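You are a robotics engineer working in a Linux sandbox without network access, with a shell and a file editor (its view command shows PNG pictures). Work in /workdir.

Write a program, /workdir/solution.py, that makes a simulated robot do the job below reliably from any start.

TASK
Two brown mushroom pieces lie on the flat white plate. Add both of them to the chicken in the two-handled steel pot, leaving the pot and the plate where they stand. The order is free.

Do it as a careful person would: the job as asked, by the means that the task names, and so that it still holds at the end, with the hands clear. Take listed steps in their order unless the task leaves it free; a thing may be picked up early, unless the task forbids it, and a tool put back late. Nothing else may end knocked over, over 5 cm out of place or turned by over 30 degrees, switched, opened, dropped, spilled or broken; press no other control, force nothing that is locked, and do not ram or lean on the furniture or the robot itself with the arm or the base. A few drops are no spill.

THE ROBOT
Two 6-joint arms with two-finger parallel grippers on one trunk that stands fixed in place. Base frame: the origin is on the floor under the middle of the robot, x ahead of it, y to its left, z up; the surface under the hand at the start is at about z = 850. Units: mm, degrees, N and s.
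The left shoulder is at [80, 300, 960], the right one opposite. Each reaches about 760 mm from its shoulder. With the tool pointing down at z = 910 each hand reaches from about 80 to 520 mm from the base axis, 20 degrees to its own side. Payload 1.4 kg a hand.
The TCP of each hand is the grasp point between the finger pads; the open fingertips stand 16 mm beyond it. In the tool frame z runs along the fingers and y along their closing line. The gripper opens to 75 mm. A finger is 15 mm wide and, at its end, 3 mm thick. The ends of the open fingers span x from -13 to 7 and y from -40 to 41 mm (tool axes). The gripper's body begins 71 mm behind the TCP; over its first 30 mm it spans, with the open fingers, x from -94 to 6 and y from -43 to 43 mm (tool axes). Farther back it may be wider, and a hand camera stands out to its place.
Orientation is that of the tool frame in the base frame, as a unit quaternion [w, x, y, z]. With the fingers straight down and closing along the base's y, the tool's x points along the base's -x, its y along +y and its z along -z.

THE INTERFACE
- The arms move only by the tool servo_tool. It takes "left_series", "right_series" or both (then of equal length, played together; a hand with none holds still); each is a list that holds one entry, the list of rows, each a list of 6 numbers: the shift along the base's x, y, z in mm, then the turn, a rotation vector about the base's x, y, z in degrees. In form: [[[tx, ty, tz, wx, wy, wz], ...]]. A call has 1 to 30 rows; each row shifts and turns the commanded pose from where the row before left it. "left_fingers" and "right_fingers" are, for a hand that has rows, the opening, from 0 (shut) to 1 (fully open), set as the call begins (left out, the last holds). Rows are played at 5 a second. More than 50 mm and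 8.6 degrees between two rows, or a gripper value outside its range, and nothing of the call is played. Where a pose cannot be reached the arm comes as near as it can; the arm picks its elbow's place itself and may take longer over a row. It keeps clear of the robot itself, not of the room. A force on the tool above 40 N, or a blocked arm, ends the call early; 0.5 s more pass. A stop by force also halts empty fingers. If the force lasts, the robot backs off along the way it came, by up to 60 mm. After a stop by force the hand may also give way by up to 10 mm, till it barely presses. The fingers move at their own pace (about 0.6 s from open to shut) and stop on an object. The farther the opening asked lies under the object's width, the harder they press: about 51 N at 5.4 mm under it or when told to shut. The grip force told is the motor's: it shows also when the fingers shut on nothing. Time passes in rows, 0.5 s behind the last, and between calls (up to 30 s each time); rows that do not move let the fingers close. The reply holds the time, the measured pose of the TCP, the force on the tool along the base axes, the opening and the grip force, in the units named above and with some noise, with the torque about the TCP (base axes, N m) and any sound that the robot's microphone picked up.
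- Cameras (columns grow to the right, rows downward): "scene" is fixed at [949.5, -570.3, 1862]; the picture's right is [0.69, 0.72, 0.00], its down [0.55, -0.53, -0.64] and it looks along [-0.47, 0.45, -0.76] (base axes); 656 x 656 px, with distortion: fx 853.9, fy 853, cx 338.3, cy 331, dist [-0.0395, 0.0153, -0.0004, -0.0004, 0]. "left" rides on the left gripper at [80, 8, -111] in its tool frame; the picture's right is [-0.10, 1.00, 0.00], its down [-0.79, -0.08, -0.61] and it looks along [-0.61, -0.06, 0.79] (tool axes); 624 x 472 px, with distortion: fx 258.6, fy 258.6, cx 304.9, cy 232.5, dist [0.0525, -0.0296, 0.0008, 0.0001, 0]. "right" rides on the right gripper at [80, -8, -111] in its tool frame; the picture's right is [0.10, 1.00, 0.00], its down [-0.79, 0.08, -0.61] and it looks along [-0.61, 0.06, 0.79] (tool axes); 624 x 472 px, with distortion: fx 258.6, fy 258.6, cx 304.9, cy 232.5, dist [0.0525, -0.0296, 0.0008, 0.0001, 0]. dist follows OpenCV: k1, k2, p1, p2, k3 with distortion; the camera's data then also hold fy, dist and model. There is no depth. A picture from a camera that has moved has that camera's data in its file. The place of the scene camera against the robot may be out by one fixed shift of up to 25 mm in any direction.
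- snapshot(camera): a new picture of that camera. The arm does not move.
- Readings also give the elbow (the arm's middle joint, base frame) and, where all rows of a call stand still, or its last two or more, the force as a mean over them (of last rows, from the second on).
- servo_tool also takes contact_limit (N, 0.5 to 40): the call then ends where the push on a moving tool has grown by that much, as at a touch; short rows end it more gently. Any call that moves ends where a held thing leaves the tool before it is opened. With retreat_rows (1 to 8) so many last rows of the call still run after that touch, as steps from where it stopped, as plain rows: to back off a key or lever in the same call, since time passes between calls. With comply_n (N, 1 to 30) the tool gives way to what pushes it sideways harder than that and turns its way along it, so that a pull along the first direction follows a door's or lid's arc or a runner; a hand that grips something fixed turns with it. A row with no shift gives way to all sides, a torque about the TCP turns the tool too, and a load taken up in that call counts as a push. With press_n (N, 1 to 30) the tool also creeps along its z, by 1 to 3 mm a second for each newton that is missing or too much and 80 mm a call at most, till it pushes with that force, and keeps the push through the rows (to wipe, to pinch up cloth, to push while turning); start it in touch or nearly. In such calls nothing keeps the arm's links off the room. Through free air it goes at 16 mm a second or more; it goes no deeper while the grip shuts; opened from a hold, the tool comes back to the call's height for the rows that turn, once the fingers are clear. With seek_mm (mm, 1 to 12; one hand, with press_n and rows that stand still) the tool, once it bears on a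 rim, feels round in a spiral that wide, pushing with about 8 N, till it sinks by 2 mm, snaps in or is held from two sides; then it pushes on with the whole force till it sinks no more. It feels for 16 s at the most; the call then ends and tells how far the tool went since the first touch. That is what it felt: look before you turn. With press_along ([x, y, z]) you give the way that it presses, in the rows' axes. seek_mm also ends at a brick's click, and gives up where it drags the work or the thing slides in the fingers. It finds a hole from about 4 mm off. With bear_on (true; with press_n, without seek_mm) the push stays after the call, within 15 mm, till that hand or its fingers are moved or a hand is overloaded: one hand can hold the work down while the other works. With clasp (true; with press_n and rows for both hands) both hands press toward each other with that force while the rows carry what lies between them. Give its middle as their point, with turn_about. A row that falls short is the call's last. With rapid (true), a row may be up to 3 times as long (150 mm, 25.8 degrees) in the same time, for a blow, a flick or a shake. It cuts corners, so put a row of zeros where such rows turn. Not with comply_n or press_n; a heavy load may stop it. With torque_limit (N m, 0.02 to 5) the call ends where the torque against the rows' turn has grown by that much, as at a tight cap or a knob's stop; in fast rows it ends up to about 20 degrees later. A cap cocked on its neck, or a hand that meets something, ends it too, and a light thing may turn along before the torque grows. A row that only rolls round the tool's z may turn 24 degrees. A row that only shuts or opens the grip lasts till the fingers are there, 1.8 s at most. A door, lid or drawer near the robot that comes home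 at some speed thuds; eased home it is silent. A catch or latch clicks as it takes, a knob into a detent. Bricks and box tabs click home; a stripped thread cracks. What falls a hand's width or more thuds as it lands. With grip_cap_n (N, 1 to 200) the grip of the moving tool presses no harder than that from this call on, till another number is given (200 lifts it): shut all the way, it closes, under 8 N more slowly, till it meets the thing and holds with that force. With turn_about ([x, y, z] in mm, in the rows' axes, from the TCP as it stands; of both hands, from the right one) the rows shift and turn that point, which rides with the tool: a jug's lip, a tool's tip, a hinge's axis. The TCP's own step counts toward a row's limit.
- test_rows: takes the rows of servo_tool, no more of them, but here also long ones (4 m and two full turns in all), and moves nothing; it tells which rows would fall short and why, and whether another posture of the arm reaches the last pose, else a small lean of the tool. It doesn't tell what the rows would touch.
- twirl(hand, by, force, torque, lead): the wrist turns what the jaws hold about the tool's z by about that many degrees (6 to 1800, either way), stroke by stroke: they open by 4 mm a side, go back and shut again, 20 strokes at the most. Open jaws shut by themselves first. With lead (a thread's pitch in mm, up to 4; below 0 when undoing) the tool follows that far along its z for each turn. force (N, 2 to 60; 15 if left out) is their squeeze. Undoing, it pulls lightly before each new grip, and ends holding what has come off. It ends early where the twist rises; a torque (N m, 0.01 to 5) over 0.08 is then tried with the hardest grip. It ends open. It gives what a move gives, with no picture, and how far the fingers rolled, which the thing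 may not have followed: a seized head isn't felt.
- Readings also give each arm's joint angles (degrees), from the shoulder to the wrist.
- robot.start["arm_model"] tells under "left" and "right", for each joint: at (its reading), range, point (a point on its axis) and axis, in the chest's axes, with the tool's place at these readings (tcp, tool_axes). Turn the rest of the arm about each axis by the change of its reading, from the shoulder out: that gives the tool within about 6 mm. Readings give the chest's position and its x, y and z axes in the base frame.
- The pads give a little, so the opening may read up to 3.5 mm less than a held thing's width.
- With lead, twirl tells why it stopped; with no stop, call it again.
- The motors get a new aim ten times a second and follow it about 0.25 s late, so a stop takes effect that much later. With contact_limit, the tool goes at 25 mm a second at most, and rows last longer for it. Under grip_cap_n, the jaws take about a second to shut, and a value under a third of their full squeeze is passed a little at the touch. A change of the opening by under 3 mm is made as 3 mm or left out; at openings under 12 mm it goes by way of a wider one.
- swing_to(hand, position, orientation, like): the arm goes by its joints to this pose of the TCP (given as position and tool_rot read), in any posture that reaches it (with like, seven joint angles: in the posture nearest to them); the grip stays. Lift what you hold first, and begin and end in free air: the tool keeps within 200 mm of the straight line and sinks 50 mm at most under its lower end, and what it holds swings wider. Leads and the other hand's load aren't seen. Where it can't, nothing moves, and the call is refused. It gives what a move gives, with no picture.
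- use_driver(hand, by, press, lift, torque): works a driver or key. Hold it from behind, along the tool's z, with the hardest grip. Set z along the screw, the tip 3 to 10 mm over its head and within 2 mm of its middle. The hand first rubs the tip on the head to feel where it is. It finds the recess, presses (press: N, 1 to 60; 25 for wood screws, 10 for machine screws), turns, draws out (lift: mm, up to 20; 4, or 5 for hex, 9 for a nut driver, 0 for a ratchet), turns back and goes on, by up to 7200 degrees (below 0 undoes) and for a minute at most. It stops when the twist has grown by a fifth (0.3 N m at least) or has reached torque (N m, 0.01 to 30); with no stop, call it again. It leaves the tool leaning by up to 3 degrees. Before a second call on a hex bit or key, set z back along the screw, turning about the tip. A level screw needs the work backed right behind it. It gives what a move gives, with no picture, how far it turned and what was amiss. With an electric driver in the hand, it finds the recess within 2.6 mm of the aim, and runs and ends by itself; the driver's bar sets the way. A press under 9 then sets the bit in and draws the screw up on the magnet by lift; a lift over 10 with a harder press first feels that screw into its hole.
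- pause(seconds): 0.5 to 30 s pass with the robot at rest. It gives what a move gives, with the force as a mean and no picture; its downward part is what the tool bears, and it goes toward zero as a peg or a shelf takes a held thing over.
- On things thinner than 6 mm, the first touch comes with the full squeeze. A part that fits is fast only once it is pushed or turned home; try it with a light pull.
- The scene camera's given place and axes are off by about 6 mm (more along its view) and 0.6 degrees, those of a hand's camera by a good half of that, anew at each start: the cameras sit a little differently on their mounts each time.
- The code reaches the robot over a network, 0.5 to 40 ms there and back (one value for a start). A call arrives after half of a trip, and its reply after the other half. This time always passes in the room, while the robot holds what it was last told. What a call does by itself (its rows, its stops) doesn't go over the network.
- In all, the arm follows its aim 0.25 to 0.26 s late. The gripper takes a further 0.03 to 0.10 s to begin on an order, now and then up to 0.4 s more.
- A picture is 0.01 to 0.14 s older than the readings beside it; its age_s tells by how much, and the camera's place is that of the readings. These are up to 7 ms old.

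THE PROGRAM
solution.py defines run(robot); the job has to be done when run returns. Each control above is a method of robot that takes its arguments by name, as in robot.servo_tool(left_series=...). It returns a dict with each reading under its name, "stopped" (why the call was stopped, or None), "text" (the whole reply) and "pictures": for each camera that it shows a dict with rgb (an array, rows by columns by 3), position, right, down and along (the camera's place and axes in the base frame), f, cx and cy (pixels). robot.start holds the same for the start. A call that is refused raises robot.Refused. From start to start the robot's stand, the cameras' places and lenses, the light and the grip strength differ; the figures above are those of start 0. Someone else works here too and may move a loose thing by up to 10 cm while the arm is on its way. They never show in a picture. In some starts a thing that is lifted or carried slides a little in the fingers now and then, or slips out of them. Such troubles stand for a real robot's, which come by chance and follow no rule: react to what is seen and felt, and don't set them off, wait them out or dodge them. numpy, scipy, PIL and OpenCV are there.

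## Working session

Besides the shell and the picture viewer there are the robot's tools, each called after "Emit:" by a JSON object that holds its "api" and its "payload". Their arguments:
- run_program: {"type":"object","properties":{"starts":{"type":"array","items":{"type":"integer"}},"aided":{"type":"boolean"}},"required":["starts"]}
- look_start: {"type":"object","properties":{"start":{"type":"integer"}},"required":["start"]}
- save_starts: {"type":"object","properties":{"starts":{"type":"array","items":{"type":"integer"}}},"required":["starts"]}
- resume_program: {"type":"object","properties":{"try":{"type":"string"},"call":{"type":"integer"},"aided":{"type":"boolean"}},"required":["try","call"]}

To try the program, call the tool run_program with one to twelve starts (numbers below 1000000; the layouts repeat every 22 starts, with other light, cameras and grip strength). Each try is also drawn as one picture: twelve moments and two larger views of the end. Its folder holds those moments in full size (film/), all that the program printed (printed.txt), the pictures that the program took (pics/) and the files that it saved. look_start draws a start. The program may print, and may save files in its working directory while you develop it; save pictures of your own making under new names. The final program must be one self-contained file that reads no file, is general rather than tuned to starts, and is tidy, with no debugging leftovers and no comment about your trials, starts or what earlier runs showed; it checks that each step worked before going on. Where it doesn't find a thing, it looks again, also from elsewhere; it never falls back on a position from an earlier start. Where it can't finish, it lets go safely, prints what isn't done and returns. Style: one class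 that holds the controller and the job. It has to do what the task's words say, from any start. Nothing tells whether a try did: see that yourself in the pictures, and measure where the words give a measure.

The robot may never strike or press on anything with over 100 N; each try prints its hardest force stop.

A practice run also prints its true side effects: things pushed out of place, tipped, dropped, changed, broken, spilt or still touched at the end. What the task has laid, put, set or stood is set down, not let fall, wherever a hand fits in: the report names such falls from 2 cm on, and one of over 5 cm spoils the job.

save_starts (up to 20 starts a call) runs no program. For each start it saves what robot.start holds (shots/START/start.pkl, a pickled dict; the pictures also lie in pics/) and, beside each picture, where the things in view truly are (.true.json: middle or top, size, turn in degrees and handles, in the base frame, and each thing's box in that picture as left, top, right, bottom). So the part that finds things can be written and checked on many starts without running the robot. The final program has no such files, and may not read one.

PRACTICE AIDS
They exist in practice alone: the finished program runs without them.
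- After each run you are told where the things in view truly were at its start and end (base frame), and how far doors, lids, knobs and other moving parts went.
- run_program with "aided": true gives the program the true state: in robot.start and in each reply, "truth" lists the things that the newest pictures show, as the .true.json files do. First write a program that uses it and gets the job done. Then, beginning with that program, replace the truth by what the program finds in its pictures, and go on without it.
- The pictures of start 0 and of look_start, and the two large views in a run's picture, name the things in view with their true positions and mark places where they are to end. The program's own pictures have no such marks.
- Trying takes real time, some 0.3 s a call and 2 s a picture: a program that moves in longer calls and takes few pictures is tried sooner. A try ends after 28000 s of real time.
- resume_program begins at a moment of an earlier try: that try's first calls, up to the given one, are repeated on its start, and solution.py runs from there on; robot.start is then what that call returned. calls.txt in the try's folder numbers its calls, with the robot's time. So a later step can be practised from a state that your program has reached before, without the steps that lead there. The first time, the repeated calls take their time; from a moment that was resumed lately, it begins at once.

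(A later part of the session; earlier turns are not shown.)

Emit:
{"api": "resume_program", "payload": {"try": "006_start3", "call": 68}}

```text
start 3: the program ran to its end; ended at 148 s after 26 calls; force stops 0; side effects: none; picture: runs/008_start3/film.png
truly, at the start (base frame, mm): mushroom piece middle [421.0, 149.0, 863.0], turned -90.0 degrees; pot top [560.0, -130.0, 854.0], turned -90.0 degrees; mushroom piece middle [418.0, 90.0, 862.0], turned -90.0 degrees; chicken piece middle [488.0, -167.0, 908.0], turned -98.0 degrees; chicken piece middle [523.0, -193.0, 904.0], turned -151.0 degrees; chicken piece middle [534.0, -191.0, 865.0], turned -24.0 degrees; side plate middle [420.0, 120.0, 860.0], turned -90.0 degrees; chicken piece middle [511.0, -141.0, 897.0], turned -84.0 degrees; chicken piece middle [547.0, -161.0, 890.0], turned -140.0 degrees; chicken piece middle [589.0, -200.0, 892.0], turned -156.0 degrees; chicken piece middle [499.0, -104.0, 869.0], turned -114.0 degrees; ginger slice middle [538.0, -128.0, 889.0], turned -93.0 degrees; chicken piece middle [485.0, -94.0, 892.0], turned -123.0 degrees; ginger slice middle [561.0, -138.0, 903.0], turned -1.0 degrees; steel pot middle [560.0, -130.0, 901.0], turned -90.0 degrees; chicken piece middle [574.0, -140.0, 869.0], turned 51.0 degrees
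truly, at the end (base frame, mm): mushroom piece middle [421.0, 149.0, 863.0], turned -89.0 degrees; pot top [560.0, -130.0, 854.0], turned -90.0 degrees; mushroom piece middle [524.0, -117.0, 906.0], turned 164.0 degrees; side plate middle [420.0, 120.0, 860.0], turned -90.0 degrees; trivet middle [625.0, 150.0, 859.0], turned -90.0 degrees; chicken piece middle [516.0, -76.0, 892.0], turned -133.0 degrees; chicken piece middle [536.0, -70.0, 869.0], turned -162.0 degrees; chicken piece middle [545.0, -68.0, 896.0], turned -69.0 degrees; chicken piece middle [485.0, -94.0, 892.0], turned -124.0 degrees; chicken piece middle [499.0, -104.0, 869.0], turned -114.0 degrees; chicken piece middle [526.0, -103.0, 896.0], turned -60.0 degrees; chicken piece middle [565.0, -83.0, 910.0], turned -97.0 degrees; chicken piece middle [600.0, -82.0, 910.0], turned -112.0 degrees; ginger slice middle [538.0, -128.0, 886.0], turned -95.0 degrees; chicken piece middle [511.0, -141.0, 897.0], turned -84.0 degrees; chicken piece middle [575.0, -120.0, 897.0], turned -18.0 degrees
start 109.0 w 39.1 f 0.0 [420.1 143.6 874. ] None
pre 114.7 w 32.2 f 1.1 [419.7 143.9 874.3] None
cap1 120.4 w 28.3 f 0.1 [419.6 144.3 874.2] None

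right_position: [419.6, 144.3, 874.2]
right_tool_rot: [0.178, -0.655, 0.711, 0.184]
right_force: [3.0, 2.3, 3.1]
right_mean force: [3.63, 3.07, 3.28]
right_ft_torque: [-0.04, 0.05, -0.01]
right_gripper_width: 28.3
right_finger_force: 0.1
right_joint angles: [47.9, 65.7, 0.0, 29.1, 61.9, 71.2, -33.4]
right_elbow: [235.2, -107.2, 1068.9]
right joints allow a turn about the tool's z of: [10.0, -80.0]
chest position: [-0.1, 0.1, 960.0]
chest axes: [[1.0, 0.0, 0.0], [0.0, 1.0, 0.0], [0.0, 0.0, 1.0]]
    121.4 w 28.3 f 0.5 [419.6 144.3 874.2] None
    122.4 w 28.3 f 0.4 [419.6 144.3 874.2] None
    123.4 w 28.3 f 0.9 [419.6 144.3 874.2] None
    124.4 w 28.3 f 0.3 [419.6 144.3 874.2] None
pre 126.3 w 20.3 f 0.0 [420.3 143.8 874.5] None
cap1.5 127.4 w 14.8 f 1.5 [420.1 144.1 874.5] None
    128.4 w 14.8 f 1.3 [420.1 144.1 874.5] None
    129.4 w 14.8 f 1.6 [420.1 144.1 874.5] None
    130.4 w 14.8 f 1.9 [420.1 144.1 874.5] None
    131.4 w 14.8 f 1.6 [420.1 144.1 874.5] None
pre 133.4 w 21.8 f 0.1 [420.6 143.7 874.5] None
cap2 134.7 w 13.7 f 4.9 [420.4 143.6 874.6] None
    135.7 w 13.7 f 5.2 [420.4 143.6 874.6] None
    136.7 w 13.7 f 5.0 [420.4 143.6 874.6] None
    137.7 w 13.7 f 4.8 [420.4 143.6 874.6] None
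    138.7 w 13.7 f 5.2 [420.4 143.6 874.6] None
pre 140.2 w 21.8 f 0.1 [420.5 143.6 874.6] None
cap2.5 141.5 w 13.0 f 5.9 [420.5 143.6 874.5] None
    142.5 w 13.0 f 5.1 [420.5 143.6 874.5] None
    143.6 w 13.0 f 5.3 [420.5 143.6 874.5] None
    144.6 w 13.0 f 6.5 [420.5 143.6 874.5] None
    145.6 w 13.0 f 6.0 [420.5 143.6 874.5] None
open 146.7 w 37.1 f 0.1 [420.5 143.6 874.6] None
```

```bash
cd /workdir && cat > solution.py <<'EOF'
import numpy as np
def run(robot):
    Z=[[[0]*6]]
    def show(tag,r): print(tag,r['time'],'w',r['right_gripper_width'],'f',r['right_finger_force'],np.round(r['right_position'],1),r['stopped'])
    def f(o,**k): return robot.servo_tool(right_series=Z,right_fingers=o/75,**k)
    show('start',robot.start); t=robot.start['right_gripper_width']-24+4
    for i in range(14):
        r=f(t,grip_cap_n=200); show(f'to {t:.1f}',r)
        if r['right_finger_force']>3: break
        f(t+3.5); t-=1
    for i in range(3): show('   ',robot.pause(seconds=0.5))
    show('lift',robot.servo_tool(right_series=[[[0,0,12,0,0,0]]*4]))
    show('shake',robot.servo_tool(right_series=[[[-20,-30,0,0,0,-5]]*2+[[20,30,0,0,0,5]]*2]))
    show('down',robot.servo_tool(right_series=[[[0,0,-12,0,0,0]]*4]))
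    show('open',f(37))
    r=robot.servo_tool(right_series=[[[0,0,15,0,0,0]]*4])
EOF
```

```text
(no output)
```

Emit:
{"api": "resume_program", "payload": {"try": "006_start1", "call": 68}}

```text
start 1: the program ran to its end; ended at 124 s after 17 calls; force stops 1, the hardest at 40 N; side effects: none; picture: runs/009_start1/film.png
truly, at the start (base frame, mm): mushroom piece middle [471.0, 99.0, 863.0], turned -90.0 degrees; mushroom piece middle [468.0, 40.0, 862.0], turned -90.0 degrees; chicken piece middle [538.0, -217.0, 908.0], turned -98.0 degrees; chicken piece middle [573.0, -243.0, 904.0], turned -151.0 degrees; chicken piece middle [561.0, -191.0, 897.0], turned -84.0 degrees; chicken piece middle [597.0, -211.0, 890.0], turned -140.0 degrees; chicken piece middle [575.0, -154.0, 896.0], turned -60.0 degrees; ginger slice middle [611.0, -188.0, 903.0], turned -1.0 degrees; steel pot middle [610.0, -180.0, 901.0], turned -90.0 degrees; chicken piece middle [634.0, -241.0, 866.0], turned 20.0 degrees; chicken piece middle [639.0, -250.0, 892.0], turned -156.0 degrees; side plate middle [470.0, 70.0, 860.0], turned -90.0 degrees; chicken piece middle [640.0, -205.0, 880.0], turned -133.0 degrees; chicken piece middle [625.0, -170.0, 897.0], turned -18.0 degrees; chicken piece middle [615.0, -133.0, 910.0], turned -97.0 degrees; chicken piece middle [669.0, -227.0, 879.0], turned -75.0 degrees
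truly, at the end (base frame, mm): mushroom piece middle [467.0, 95.0, 863.0], turned -97.0 degrees; mushroom piece middle [584.0, -138.0, 913.0], turned -125.0 degrees; side plate middle [470.0, 70.0, 860.0], turned -90.0 degrees; trivet middle [675.0, 100.0, 859.0], turned -90.0 degrees; chicken piece middle [575.0, -154.0, 896.0], turned -60.0 degrees; chicken piece middle [615.0, -133.0, 910.0], turned -97.0 degrees; chicken piece middle [650.0, -132.0, 910.0], turned -112.0 degrees; chicken piece middle [561.0, -191.0, 897.0], turned -84.0 degrees; chicken piece middle [625.0, -170.0, 897.0], turned -18.0 degrees; steel pot middle [610.0, -180.0, 901.0], turned -90.0 degrees; ginger slice middle [611.0, -188.0, 903.0], turned -1.0 degrees; chicken piece middle [538.0, -217.0, 907.0], turned -95.0 degrees; chicken piece middle [597.0, -211.0, 890.0], turned -140.0 degrees; chicken piece middle [667.0, -182.0, 895.0], turned -37.0 degrees; chicken piece middle [640.0, -205.0, 880.0], turned -132.0 degrees; chicken piece middle [573.0, -243.0, 904.0], turned -151.0 degrees
start 106.2 w 38.4 f 0.0 [472.3  91.  875.2] None
to 18.4 107.2 w 18.6 f 0.0 [473.   91.5 875.2] None
to 17.4 109.1 w 17.6 f 0.0 [473.4  92.4 875.7] None
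to 16.4 111.0 w 16.6 f 0.0 [473.6  92.7 876. ] None
to 15.4 113.5 w 15.7 f 0.3 [474.   93.4 874.6] None
to 14.4 115.6 w 13.4 f 7.5 [473.8  93.7 875. ] None
    116.6 w 13.4 f 6.9 [473.6  93.8 874.6] None
    117.6 w 13.4 f 7.5 [473.6  93.8 874.6] None
    118.6 w 13.4 f 7.1 [473.6  93.8 874.6] None
lift 119.7 w 13.4 f 7.5 [473.7  91.1 899.1] None
shake 121.1 w 13.4 f 7.3 [471.6  90.4 901.1] None
down 122.1 w 13.4 f 7.5 [470.2  91.3 874.7] stopped in row 3 (right hand): the force on the tool passed its limit at 40 N (the readings are from after the stop); the commanded pose is now the measured one
open 123.0 w 37.4 f 0.1 [470.4  91.4 875.1] None
```

Emit:
{"api": "resume_program", "payload": {"try": "006_start3", "call": 29}}

```text
start 3: the program ran to its end; ended at 83 s after 36 calls; force stops 0; side effects: mushroom broken; picture: runs/010_start3/film.png
truly, at the start (base frame, mm): mushroom piece middle [421.0, 149.0, 863.0], turned -90.0 degrees; pot top [560.0, -130.0, 854.0], turned -90.0 degrees; mushroom piece middle [418.0, 90.0, 862.0], turned -90.0 degrees; chicken piece middle [488.0, -167.0, 908.0], turned -98.0 degrees; chicken piece middle [523.0, -193.0, 904.0], turned -151.0 degrees; chicken piece middle [534.0, -191.0, 865.0], turned -24.0 degrees; side plate middle [420.0, 120.0, 860.0], turned -90.0 degrees; chicken piece middle [511.0, -141.0, 897.0], turned -84.0 degrees; chicken piece middle [547.0, -161.0, 890.0], turned -140.0 degrees; chicken piece middle [589.0, -200.0, 892.0], turned -156.0 degrees; chicken piece middle [499.0, -104.0, 869.0], turned -114.0 degrees; ginger slice middle [538.0, -128.0, 889.0], turned -93.0 degrees; chicken piece middle [485.0, -94.0, 892.0], turned -123.0 degrees; ginger slice middle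 [561.0, -138.0, 903.0], turned -1.0 degrees; steel pot middle [560.0, -130.0, 901.0], turned -90.0 degrees; chicken piece middle [574.0, -140.0, 869.0], turned 51.0 degrees
truly, at the end (base frame, mm): mushroom piece middle [421.0, 149.0, 863.0], turned -90.0 degrees; pot top [560.0, -130.0, 854.0], turned -90.0 degrees; mushroom piece middle [429.0, 108.0, 861.0], turned -117.0 degrees; side plate middle [420.0, 120.0, 860.0], turned -90.0 degrees; chicken piece middle [516.0, -76.0, 892.0], turned -133.0 degrees; chicken piece middle [485.0, -94.0, 892.0], turned -123.0 degrees; chicken piece middle [536.0, -70.0, 869.0], turned -162.0 degrees; chicken piece middle [545.0, -68.0, 896.0], turned -69.0 degrees; chicken piece middle [499.0, -104.0, 869.0], turned -114.0 degrees; chicken piece middle [525.0, -104.0, 896.0], turned -60.0 degrees; trivet middle [625.0, 150.0, 859.0], turned -90.0 degrees; chicken piece middle [565.0, -83.0, 910.0], turned -97.0 degrees; chicken piece middle [600.0, -82.0, 910.0], turned -112.0 degrees; ginger slice middle [538.0, -128.0, 889.0], turned -93.0 degrees; chicken piece middle [511.0, -141.0, 897.0], turned -84.0 degrees; chicken piece middle [575.0, -120.0, 897.0], turned -18.0 degrees
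start 45.2 w 50.9 f 0.0 [415.6  84.1 873.6] None
to 30.9 46.1 w 31.0 f 0.0 [415.4  84.9 873.7] None
to 29.9 48.6 w 30.1 f 0.1 [415.6  84.3 873.9] None
to 28.9 50.8 w 29.0 f 0.0 [415.6  84.3 873.9] None
to 27.9 52.4 w 28.1 f 0.0 [415.6  84.3 873.9] None
to 26.9 55.0 w 26.6 f 0.0 [416.3  85.5 876.5] None
to 25.9 56.7 w 25.6 f 0.0 [416.   85.8 876.5] None
to 24.9 58.8 w 24.7 f 0.0 [416.1  85.7 876.4] None
to 23.9 61.0 w 23.6 f 0.0 [416.1  85.7 876.4] None
to 22.9 62.9 w 22.7 f 0.1 [416.1  85.7 876.4] None
to 21.9 64.5 w 22.0 f 0.7 [416.2  85.7 876.4] None
to 20.9 66.7 w 19.8 f 2.4 [416.6  86.4 877.3] None
to 19.9 68.1 w 20.0 f 1.1 [416.3  86.2 877.3] None
to 18.9 70.9 w 18.7 f 0.0 [417.7  87.2 881.3] None
to 17.9 73.1 w 17.8 f 0.1 [416.   85.5 878. ] None
    75.3 w 21.8 f 0.2 [416.   85.4 878. ] None
    76.3 w 21.8 f 0.1 [416.   85.4 878. ] None
    77.3 w 21.8 f 0.0 [416.   85.4 877.9] None
lift 78.6 w 21.8 f 0.1 [417.2  86.4 917.7] None
shake 79.9 w 21.8 f 0.0 [419.7  85.  922.2] None
down 81.2 w 21.8 f 0.0 [420.5  87.2 879.3] None
open 82.2 w 36.7 f 0.1 [420.1  87.  877.9] None
```

```bash
cd /workdir && cat > solution.py <<'EOF'
import numpy as np
def run(robot):
    Z=[[[0]*6]]; last=[robot.start]
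    def f(o,**k):
        t=last[0]['time']; r=robot.servo_tool(right_series=Z,right_fingers=o/75,**k); last[0]=r
        return f"[{o}: {r['time']-t:.1f}s w{r['right_gripper_width']} f{r['right_finger_force']}]"
    def p():
        r=robot.pause(seconds=0.8); last[0]=r; return f"(w{r['right_gripper_width']} f{r['right_finger_force']})"
    print(f(24,grip_cap_n=200))
    for cap,tg,n in ((2,14.5,3),(2,13.5,4),(3,13.5,4),(2,12.5,5),(3,12.5,5)):
        for i in range(n): print('cap',cap,f(tg,grip_cap_n=cap),p(),f(22 if i%2 else 28))
    r=robot.servo_tool(right_series=[[[0,0,15,0,0,0]]*4])
EOF
```

```text
(no output)
```

Emit:
{"api": "resume_program", "payload": {"try": "006_start1", "call": 68}}

```text
start 1: the program ran to its end; ended at 181 s after 65 calls; force stops 0; side effects: mushroom broken; picture: runs/011_start1/film.png
truly, at the start (base frame, mm): mushroom piece middle [471.0, 99.0, 863.0], turned -90.0 degrees; mushroom piece middle [468.0, 40.0, 862.0], turned -90.0 degrees; chicken piece middle [538.0, -217.0, 908.0], turned -98.0 degrees; chicken piece middle [573.0, -243.0, 904.0], turned -151.0 degrees; chicken piece middle [561.0, -191.0, 897.0], turned -84.0 degrees; chicken piece middle [597.0, -211.0, 890.0], turned -140.0 degrees; chicken piece middle [575.0, -154.0, 896.0], turned -60.0 degrees; ginger slice middle [611.0, -188.0, 903.0], turned -1.0 degrees; steel pot middle [610.0, -180.0, 901.0], turned -90.0 degrees; chicken piece middle [634.0, -241.0, 866.0], turned 20.0 degrees; chicken piece middle [639.0, -250.0, 892.0], turned -156.0 degrees; side plate middle [470.0, 70.0, 860.0], turned -90.0 degrees; chicken piece middle [640.0, -205.0, 880.0], turned -133.0 degrees; chicken piece middle [625.0, -170.0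, 897.0], turned -18.0 degrees; chicken piece middle [615.0, -133.0, 910.0], turned -97.0 degrees; chicken piece middle [669.0, -227.0, 879.0], turned -75.0 degrees
truly, at the end (base frame, mm): mushroom piece middle [471.0, 100.0, 863.0], turned -94.0 degrees; mushroom piece middle [584.0, -138.0, 913.0], turned -125.0 degrees; side plate middle [470.0, 70.0, 860.0], turned -90.0 degrees; trivet middle [675.0, 100.0, 859.0], turned -90.0 degrees; chicken piece middle [575.0, -154.0, 896.0], turned -60.0 degrees; chicken piece middle [615.0, -133.0, 910.0], turned -97.0 degrees; chicken piece middle [650.0, -132.0, 910.0], turned -112.0 degrees; chicken piece middle [561.0, -191.0, 897.0], turned -84.0 degrees; chicken piece middle [625.0, -170.0, 897.0], turned -18.0 degrees; steel pot middle [610.0, -180.0, 901.0], turned -90.0 degrees; ginger slice middle [611.0, -188.0, 903.0], turned -1.0 degrees; chicken piece middle [538.0, -217.0, 907.0], turned -95.0 degrees; chicken piece middle [597.0, -211.0, 890.0], turned -140.0 degrees; chicken piece middle [667.0, -182.0, 895.0], turned -37.0 degrees; chicken piece middle [640.0, -205.0, 880.0], turned -132.0 degrees; chicken piece middle [573.0, -243.0, 904.0], turned -151.0 degrees
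[24: 1.0s w23.4 f0.0]
cap 2 [14.5: 1.1s w14.1 f2.3] (w14.1 f3.3) [28: 0.9s w28.2 f0.0]
cap 2 [14.5: 1.3s w13.8 f4.1] (w13.8 f4.3) [22: 0.7s w21.8 f0.0]
cap 2 [14.5: 1.1s w13.4 f5.2] (w13.4 f5.4) [28: 0.9s w27.5 f0.0]
cap 2 [13.5: 1.3s w13.4 f5.6] (w13.4 f4.7) [28: 0.9s w27.5 f0.1]
cap 2 [13.5: 1.4s w13.4 f5.5] (w13.4 f5.3) [22: 1.0s w22.4 f0.1]
cap 2 [13.5: 0.9s w13.8 f2.5] (w13.8 f2.3) [28: 0.9s w27.8 f0.1]
cap 2 [13.5: 1.3s w13.4 f4.1] (w13.4 f4.5) [22: 0.7s w21.8 f0.2]
cap 3 [13.5: 0.9s w13.8 f4.8] (w13.8 f4.2) [28: 0.9s w27.8 f0.1]
cap 3 [13.5: 2.3s w13.4 f0.1] (w13.4 f0.0) [22: 0.9s w21.8 f0.0]
cap 3 [13.5: 1.1s w11.5 f0.1] (w11.5 f0.2) [28: 0.7s w27.5 f0.0]
cap 3 [13.5: 1.7s w11.5 f0.1] (w11.5 f0.1) [22: 0.9s w21.8 f0.0]
cap 2 [12.5: 1.1s w11.5 f0.2] (w11.5 f0.1) [28: 1.1s w27.5 f0.1]
cap 2 [12.5: 1.4s w12.5 f0.0] (w12.5 f0.0) [22: 0.9s w21.8 f0.1]
cap 2 [12.5: 1.1s w11.5 f0.1] (w11.5 f0.1) [28: 0.9s w27.5 f0.0]
cap 2 [12.5: 1.3s w12.5 f0.1] (w12.5 f0.0) [22: 1.1s w21.4 f0.0]
cap 2 [12.5: 1.1s w12.5 f0.1] (w12.5 f0.1) [28: 0.9s w27.5 f0.1]
cap 3 [12.5: 1.6s w12.5 f0.0] (w12.5 f0.0) [28: 1.0s w27.5 f0.1]
cap 3 [12.5: 1.5s w12.5 f0.0] (w12.5 f0.4) [22: 0.9s w21.4 f0.1]
cap 3 [12.5: 1.0s w12.5 f0.1] (w12.5 f0.1) [28: 0.7s w27.5 f0.1]
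cap 3 [12.5: 1.5s w11.5 f0.1] (w11.5 f0.0) [22: 0.9s w21.4 f0.2]
cap 3 [12.5: 1.0s w12.5 f0.1] (w12.5 f0.1) [28: 0.9s w27.5 f0.1]
```

```bash
cd /workdir && cat > solution.py <<'EOF'
import numpy as np
def run(robot):
    Z=[[[0]*6]]; last=[robot.start]; sg=[1]
    def f(o,mv=False,**k):
        sg[0]*=-1
        t=last[0]['time']; r=robot.servo_tool(right_series=[[[0,0,2*sg[0],0,0,0]]] if mv else Z,right_fingers=o/75,**k); last[0]=r
        return f"[{o}:{r['time']-t:.1f}s {r['right_gripper_width']} f{r['right_finger_force']}]"
    def p():
        r=robot.pause(seconds=0.5); last[0]=r; return f"({r['right_gripper_width']})"
    out=[]
    def pr(*a): out.append(' '.join(a))
    pr('small steps nocap',f(40,grip_cap_n=200),*[f(40-0.5*i) for i in range(1,14)])
    pr('1mm steps nocap',f(30),*[f(30-i) for i in range(1,12)])
    pr('2mm steps nocap',f(40),*[f(40-2*i) for i in range(1,12)])
    pr('3mm steps nocap',f(44),*[f(44-3*i) for i in range(1,11)])
    pr('3mm steps moving',f(44),*[f(44-3*i,True)+p() for i in range(1,11)])
    pr('nocap 22->14.3 moving',*[(f(22),f(14.3,True)+p())[1] for i in range(12)])
    pr('nocap 18->14.3',*[(f(18),f(14.3))[1] for i in range(12)])
    pr('cap2 22->14.3 moving',*[(f(22),f(14.3,True,grip_cap_n=2)+p())[1] for i in range(12)])
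    pr('cap2 60->14.3',*[(f(60),f(14.3,grip_cap_n=2)+p())[1] for i in range(6)])
    pr('cap4 60->14.3',*[(f(60),f(14.3,grip_cap_n=4)+p())[1] for i in range(6)])
    pr('cap7 60->14.3',*[(f(60),f(14.3,grip_cap_n=7)+p())[1] for i in range(4)])
    pr('cap1 30->14.3',*[(f(30),f(14.3,grip_cap_n=1)+p())[1] for i in range(6)])
    pr('cap2 1mm steps',f(30,grip_cap_n=2),*[f(30-i) for i in range(1,12)])
    pr('cap2 shut',*[(f(20),f(0,grip_cap_n=2)+p())[1] for i in range(5)])
    open('out.txt','w').write('\n'.join(out))
EOF
```

```text
(no output)
```

Emit:
{"api": "resume_program", "payload": {"try": "006_start1", "call": 2}}

```text
start 1: the program ran to its end; ended at 297 s after 259 calls; force stops 0; side effects: none; picture: runs/012_start1/film.png
truly, at the start (base frame, mm): mushroom piece middle [471.0, 99.0, 863.0], turned -90.0 degrees; mushroom piece middle [468.0, 40.0, 862.0], turned -90.0 degrees; chicken piece middle [538.0, -217.0, 908.0], turned -98.0 degrees; chicken piece middle [573.0, -243.0, 904.0], turned -151.0 degrees; chicken piece middle [561.0, -191.0, 897.0], turned -84.0 degrees; chicken piece middle [597.0, -211.0, 890.0], turned -140.0 degrees; chicken piece middle [575.0, -154.0, 896.0], turned -60.0 degrees; ginger slice middle [611.0, -188.0, 903.0], turned -1.0 degrees; steel pot middle [610.0, -180.0, 901.0], turned -90.0 degrees; chicken piece middle [634.0, -241.0, 866.0], turned 20.0 degrees; chicken piece middle [639.0, -250.0, 892.0], turned -156.0 degrees; side plate middle [470.0, 70.0, 860.0], turned -90.0 degrees; chicken piece middle [640.0, -205.0, 880.0], turned -133.0 degrees; chicken piece middle [625.0, -170.0, 897.0], turned -18.0 degrees; chicken piece middle [615.0, -133.0, 910.0], turned -97.0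 degrees; chicken piece middle [669.0, -227.0, 879.0], turned -75.0 degrees
truly, at the end (base frame, mm): mushroom piece middle [471.0, 99.0, 863.0], turned -90.0 degrees; mushroom piece middle [468.0, 40.0, 862.0], turned -90.0 degrees; chicken piece middle [538.0, -217.0, 908.0], turned -98.0 degrees; chicken piece middle [573.0, -243.0, 904.0], turned -151.0 degrees; chicken piece middle [561.0, -191.0, 897.0], turned -84.0 degrees; chicken piece middle [597.0, -211.0, 890.0], turned -140.0 degrees; ginger slice middle [588.0, -178.0, 889.0], turned -93.0 degrees; chicken piece middle [575.0, -154.0, 896.0], turned -60.0 degrees; ginger slice middle [611.0, -188.0, 903.0], turned -1.0 degrees; chicken piece middle [566.0, -126.0, 892.0], turned -133.0 degrees; chicken piece middle [639.0, -250.0, 892.0], turned -156.0 degrees; steel pot middle [610.0, -180.0, 901.0], turned -90.0 degrees; chicken piece middle [625.0, -170.0, 897.0], turned -18.0 degrees; chicken piece middle [634.0, -241.0, 866.0], turned 20.0 degrees; chicken piece middle [615.0, -133.0, 910.0], turned -97.0 degrees; chicken piece middle [595.0, -118.0, 896.0], turned -69.0 degrees
```

```bash
cd /workdir && cat $(ls -d runs/*/ | tail -1)out.txt
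```

```text
small steps nocap [40:0.9s 40.0 f0.0] [39.5:0.7s 40.0 f0.1] [39.0:0.7s 40.0 f0.2] [38.5:0.7s 40.0 f0.0] [38.0:1.3s 37.1 f0.1] [37.5:0.7s 37.1 f0.1] [37.0:0.7s 37.1 f0.2] [36.5:0.7s 37.1 f0.0] [36.0:0.7s 37.1 f0.0] [35.5:0.7s 37.1 f0.0] [35.0:1.2s 33.9 f0.1] [34.5:0.7s 33.9 f0.1] [34.0:0.8s 33.9 f0.0] [33.5:0.7s 33.9 f0.1]
1mm steps nocap [30:0.7s 30.1 f0.0] [29:0.7s 30.1 f0.0] [28:0.7s 26.9 f0.0] [27:0.7s 26.9 f0.0] [26:0.7s 26.9 f0.0] [25:1.3s 24.0 f0.1] [24:0.7s 24.0 f0.1] [23:0.7s 24.0 f0.1] [22:0.7s 21.1 f0.0] [21:0.7s 21.1 f0.0] [20:0.7s 21.1 f0.1] [19:1.2s 17.9 f0.0]
2mm steps nocap [40:0.9s 40.0 f0.0] [38:1.3s 37.1 f0.0] [36:0.7s 37.1 f0.2] [34:0.7s 33.9 f0.0] [32:1.2s 31.0 f0.0] [30:0.7s 31.0 f0.0] [28:1.2s 28.2 f0.1] [26:1.3s 25.0 f0.0] [24:0.7s 25.0 f0.1] [22:1.2s 22.1 f0.0] [20:0.7s 18.9 f0.0] [18:0.7s 18.9 f0.0]
3mm steps nocap [44:0.9s 44.2 f0.0] [41:1.2s 41.0 f0.1] [38:1.3s 38.1 f0.0] [35:1.2s 34.9 f0.1] [32:0.7s 32.0 f0.0] [29:0.7s 29.1 f0.1] [26:1.2s 25.9 f0.0] [23:1.2s 23.0 f0.1] [20:0.8s 19.8 f0.1] [17:0.7s 17.0 f0.0] [14:0.7s 14.1 f0.0]
3mm steps moving [44:0.9s 44.2 f0.1] [41:0.7s 41.0 f0.0](41.0) [38:1.2s 38.1 f0.1](38.1) [35:1.3s 34.9 f0.0](34.9) [32:1.2s 32.0 f0.0](32.0) [29:1.2s 29.1 f0.0](29.1) [26:0.7s 25.9 f0.0](25.9) [23:1.2s 23.0 f0.0](23.0) [20:1.3s 19.8 f0.0](19.8) [17:0.7s 17.0 f0.0](17.0) [14:0.7s 14.1 f0.0](14.1)
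nocap 22->14.3 moving [14.3:0.7s 14.1 f0.0](14.1) [14.3:1.2s 14.1 f0.0](14.1) [14.3:0.7s 14.1 f0.2](14.1) [14.3:1.2s 14.1 f0.1](14.1) [14.3:1.2s 14.1 f0.0](14.1) [14.3:0.7s 14.1 f0.1](14.1) [14.3:0.7s 14.1 f0.1](14.1) [14.3:0.7s 14.1 f0.0](14.1) [14.3:1.2s 14.1 f0.1](14.1) [14.3:0.7s 14.1 f0.1](14.1) [14.3:0.7s 14.1 f0.1](14.1) [14.3:0.7s 14.1 f0.2](14.1)
nocap 18->14.3 [14.3:1.3s 14.1 f0.0] [14.3:0.7s 14.1 f0.0] [14.3:0.7s 14.1 f0.0] [14.3:0.7s 14.1 f0.1] [14.3:1.2s 14.1 f0.1] [14.3:1.2s 14.1 f0.1] [14.3:1.2s 14.1 f0.1] [14.3:1.2s 14.1 f0.0] [14.3:1.2s 14.1 f0.1] [14.3:0.7s 14.1 f0.2] [14.3:1.2s 14.1 f0.1] [14.3:1.3s 14.1 f0.2]
cap2 22->14.3 moving [14.3:0.7s 15.0 f0.1](15.0) [14.3:0.7s 15.0 f0.1](15.0) [14.3:1.2s 15.0 f0.0](15.0) [14.3:1.2s 15.0 f0.1](15.0) [14.3:1.2s 15.0 f0.1](15.0) [14.3:1.2s 15.0 f0.1](15.0) [14.3:1.2s 15.0 f0.1](15.0) [14.3:1.2s 15.0 f0.1](15.0) [14.3:1.3s 13.1 f0.1](13.1) [14.3:1.2s 13.1 f0.0](13.1) [14.3:0.7s 15.0 f0.1](15.0) [14.3:1.2s 15.0 f0.1](15.0)
cap2 60->14.3 [14.3:3.7s 12.5 f0.0](13.8) [14.3:3.3s 15.0 f0.1](15.0) [14.3:3.3s 12.2 f0.1](12.2) [14.3:3.3s 12.2 f0.1](12.2) [14.3:3.6s 15.0 f0.0](15.0) [14.3:3.5s 13.4 f0.1](13.4)
cap4 60->14.3 [14.3:3.5s 15.4 f0.1](15.4) [14.3:3.5s 15.0 f0.0](15.0) [14.3:3.6s 14.1 f0.1](14.1) [14.3:3.5s 13.8 f0.2](13.8) [14.3:3.5s 14.4 f0.1](14.4) [14.3:3.3s 14.7 f0.0](14.7)
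cap7 60->14.3 [14.3:3.5s 14.4 f0.0](14.4) [14.3:3.5s 13.8 f0.1](13.8) [14.3:3.5s 15.4 f0.1](15.4) [14.3:3.5s 13.8 f0.0](13.8)
cap1 30->14.3 [14.3:1.6s 13.8 f0.0](13.8) [14.3:1.5s 13.8 f0.2](13.8) [14.3:1.5s 13.8 f0.1](13.8) [14.3:1.5s 13.8 f0.1](13.8) [14.3:1.5s 13.8 f0.0](13.8) [14.3:1.5s 13.8 f0.2](13.8)
cap2 1mm steps [30:0.9s 29.8 f0.1] [29:0.7s 29.8 f0.0] [28:1.2s 26.9 f0.0] [27:0.7s 26.9 f0.1] [26:0.7s 26.9 f0.0] [25:1.3s 25.9 f0.0] [24:0.7s 21.8 f0.0] [23:1.2s 21.8 f0.0] [22:0.7s 21.8 f0.1] [21:0.7s 21.8 f0.0] [20:1.2s 20.8 f0.0] [19:1.3s 19.8 f0.0]
cap2 shut [0:1.5s 0.0 f39.4](0.0) [0:1.5s 0.0 f31.6](0.0) [0:1.5s 0.0 f32.1](0.0) [0:1.7s 0.0 f10.9](0.0) [0:1.5s 0.0 f31.6](0.0)
```

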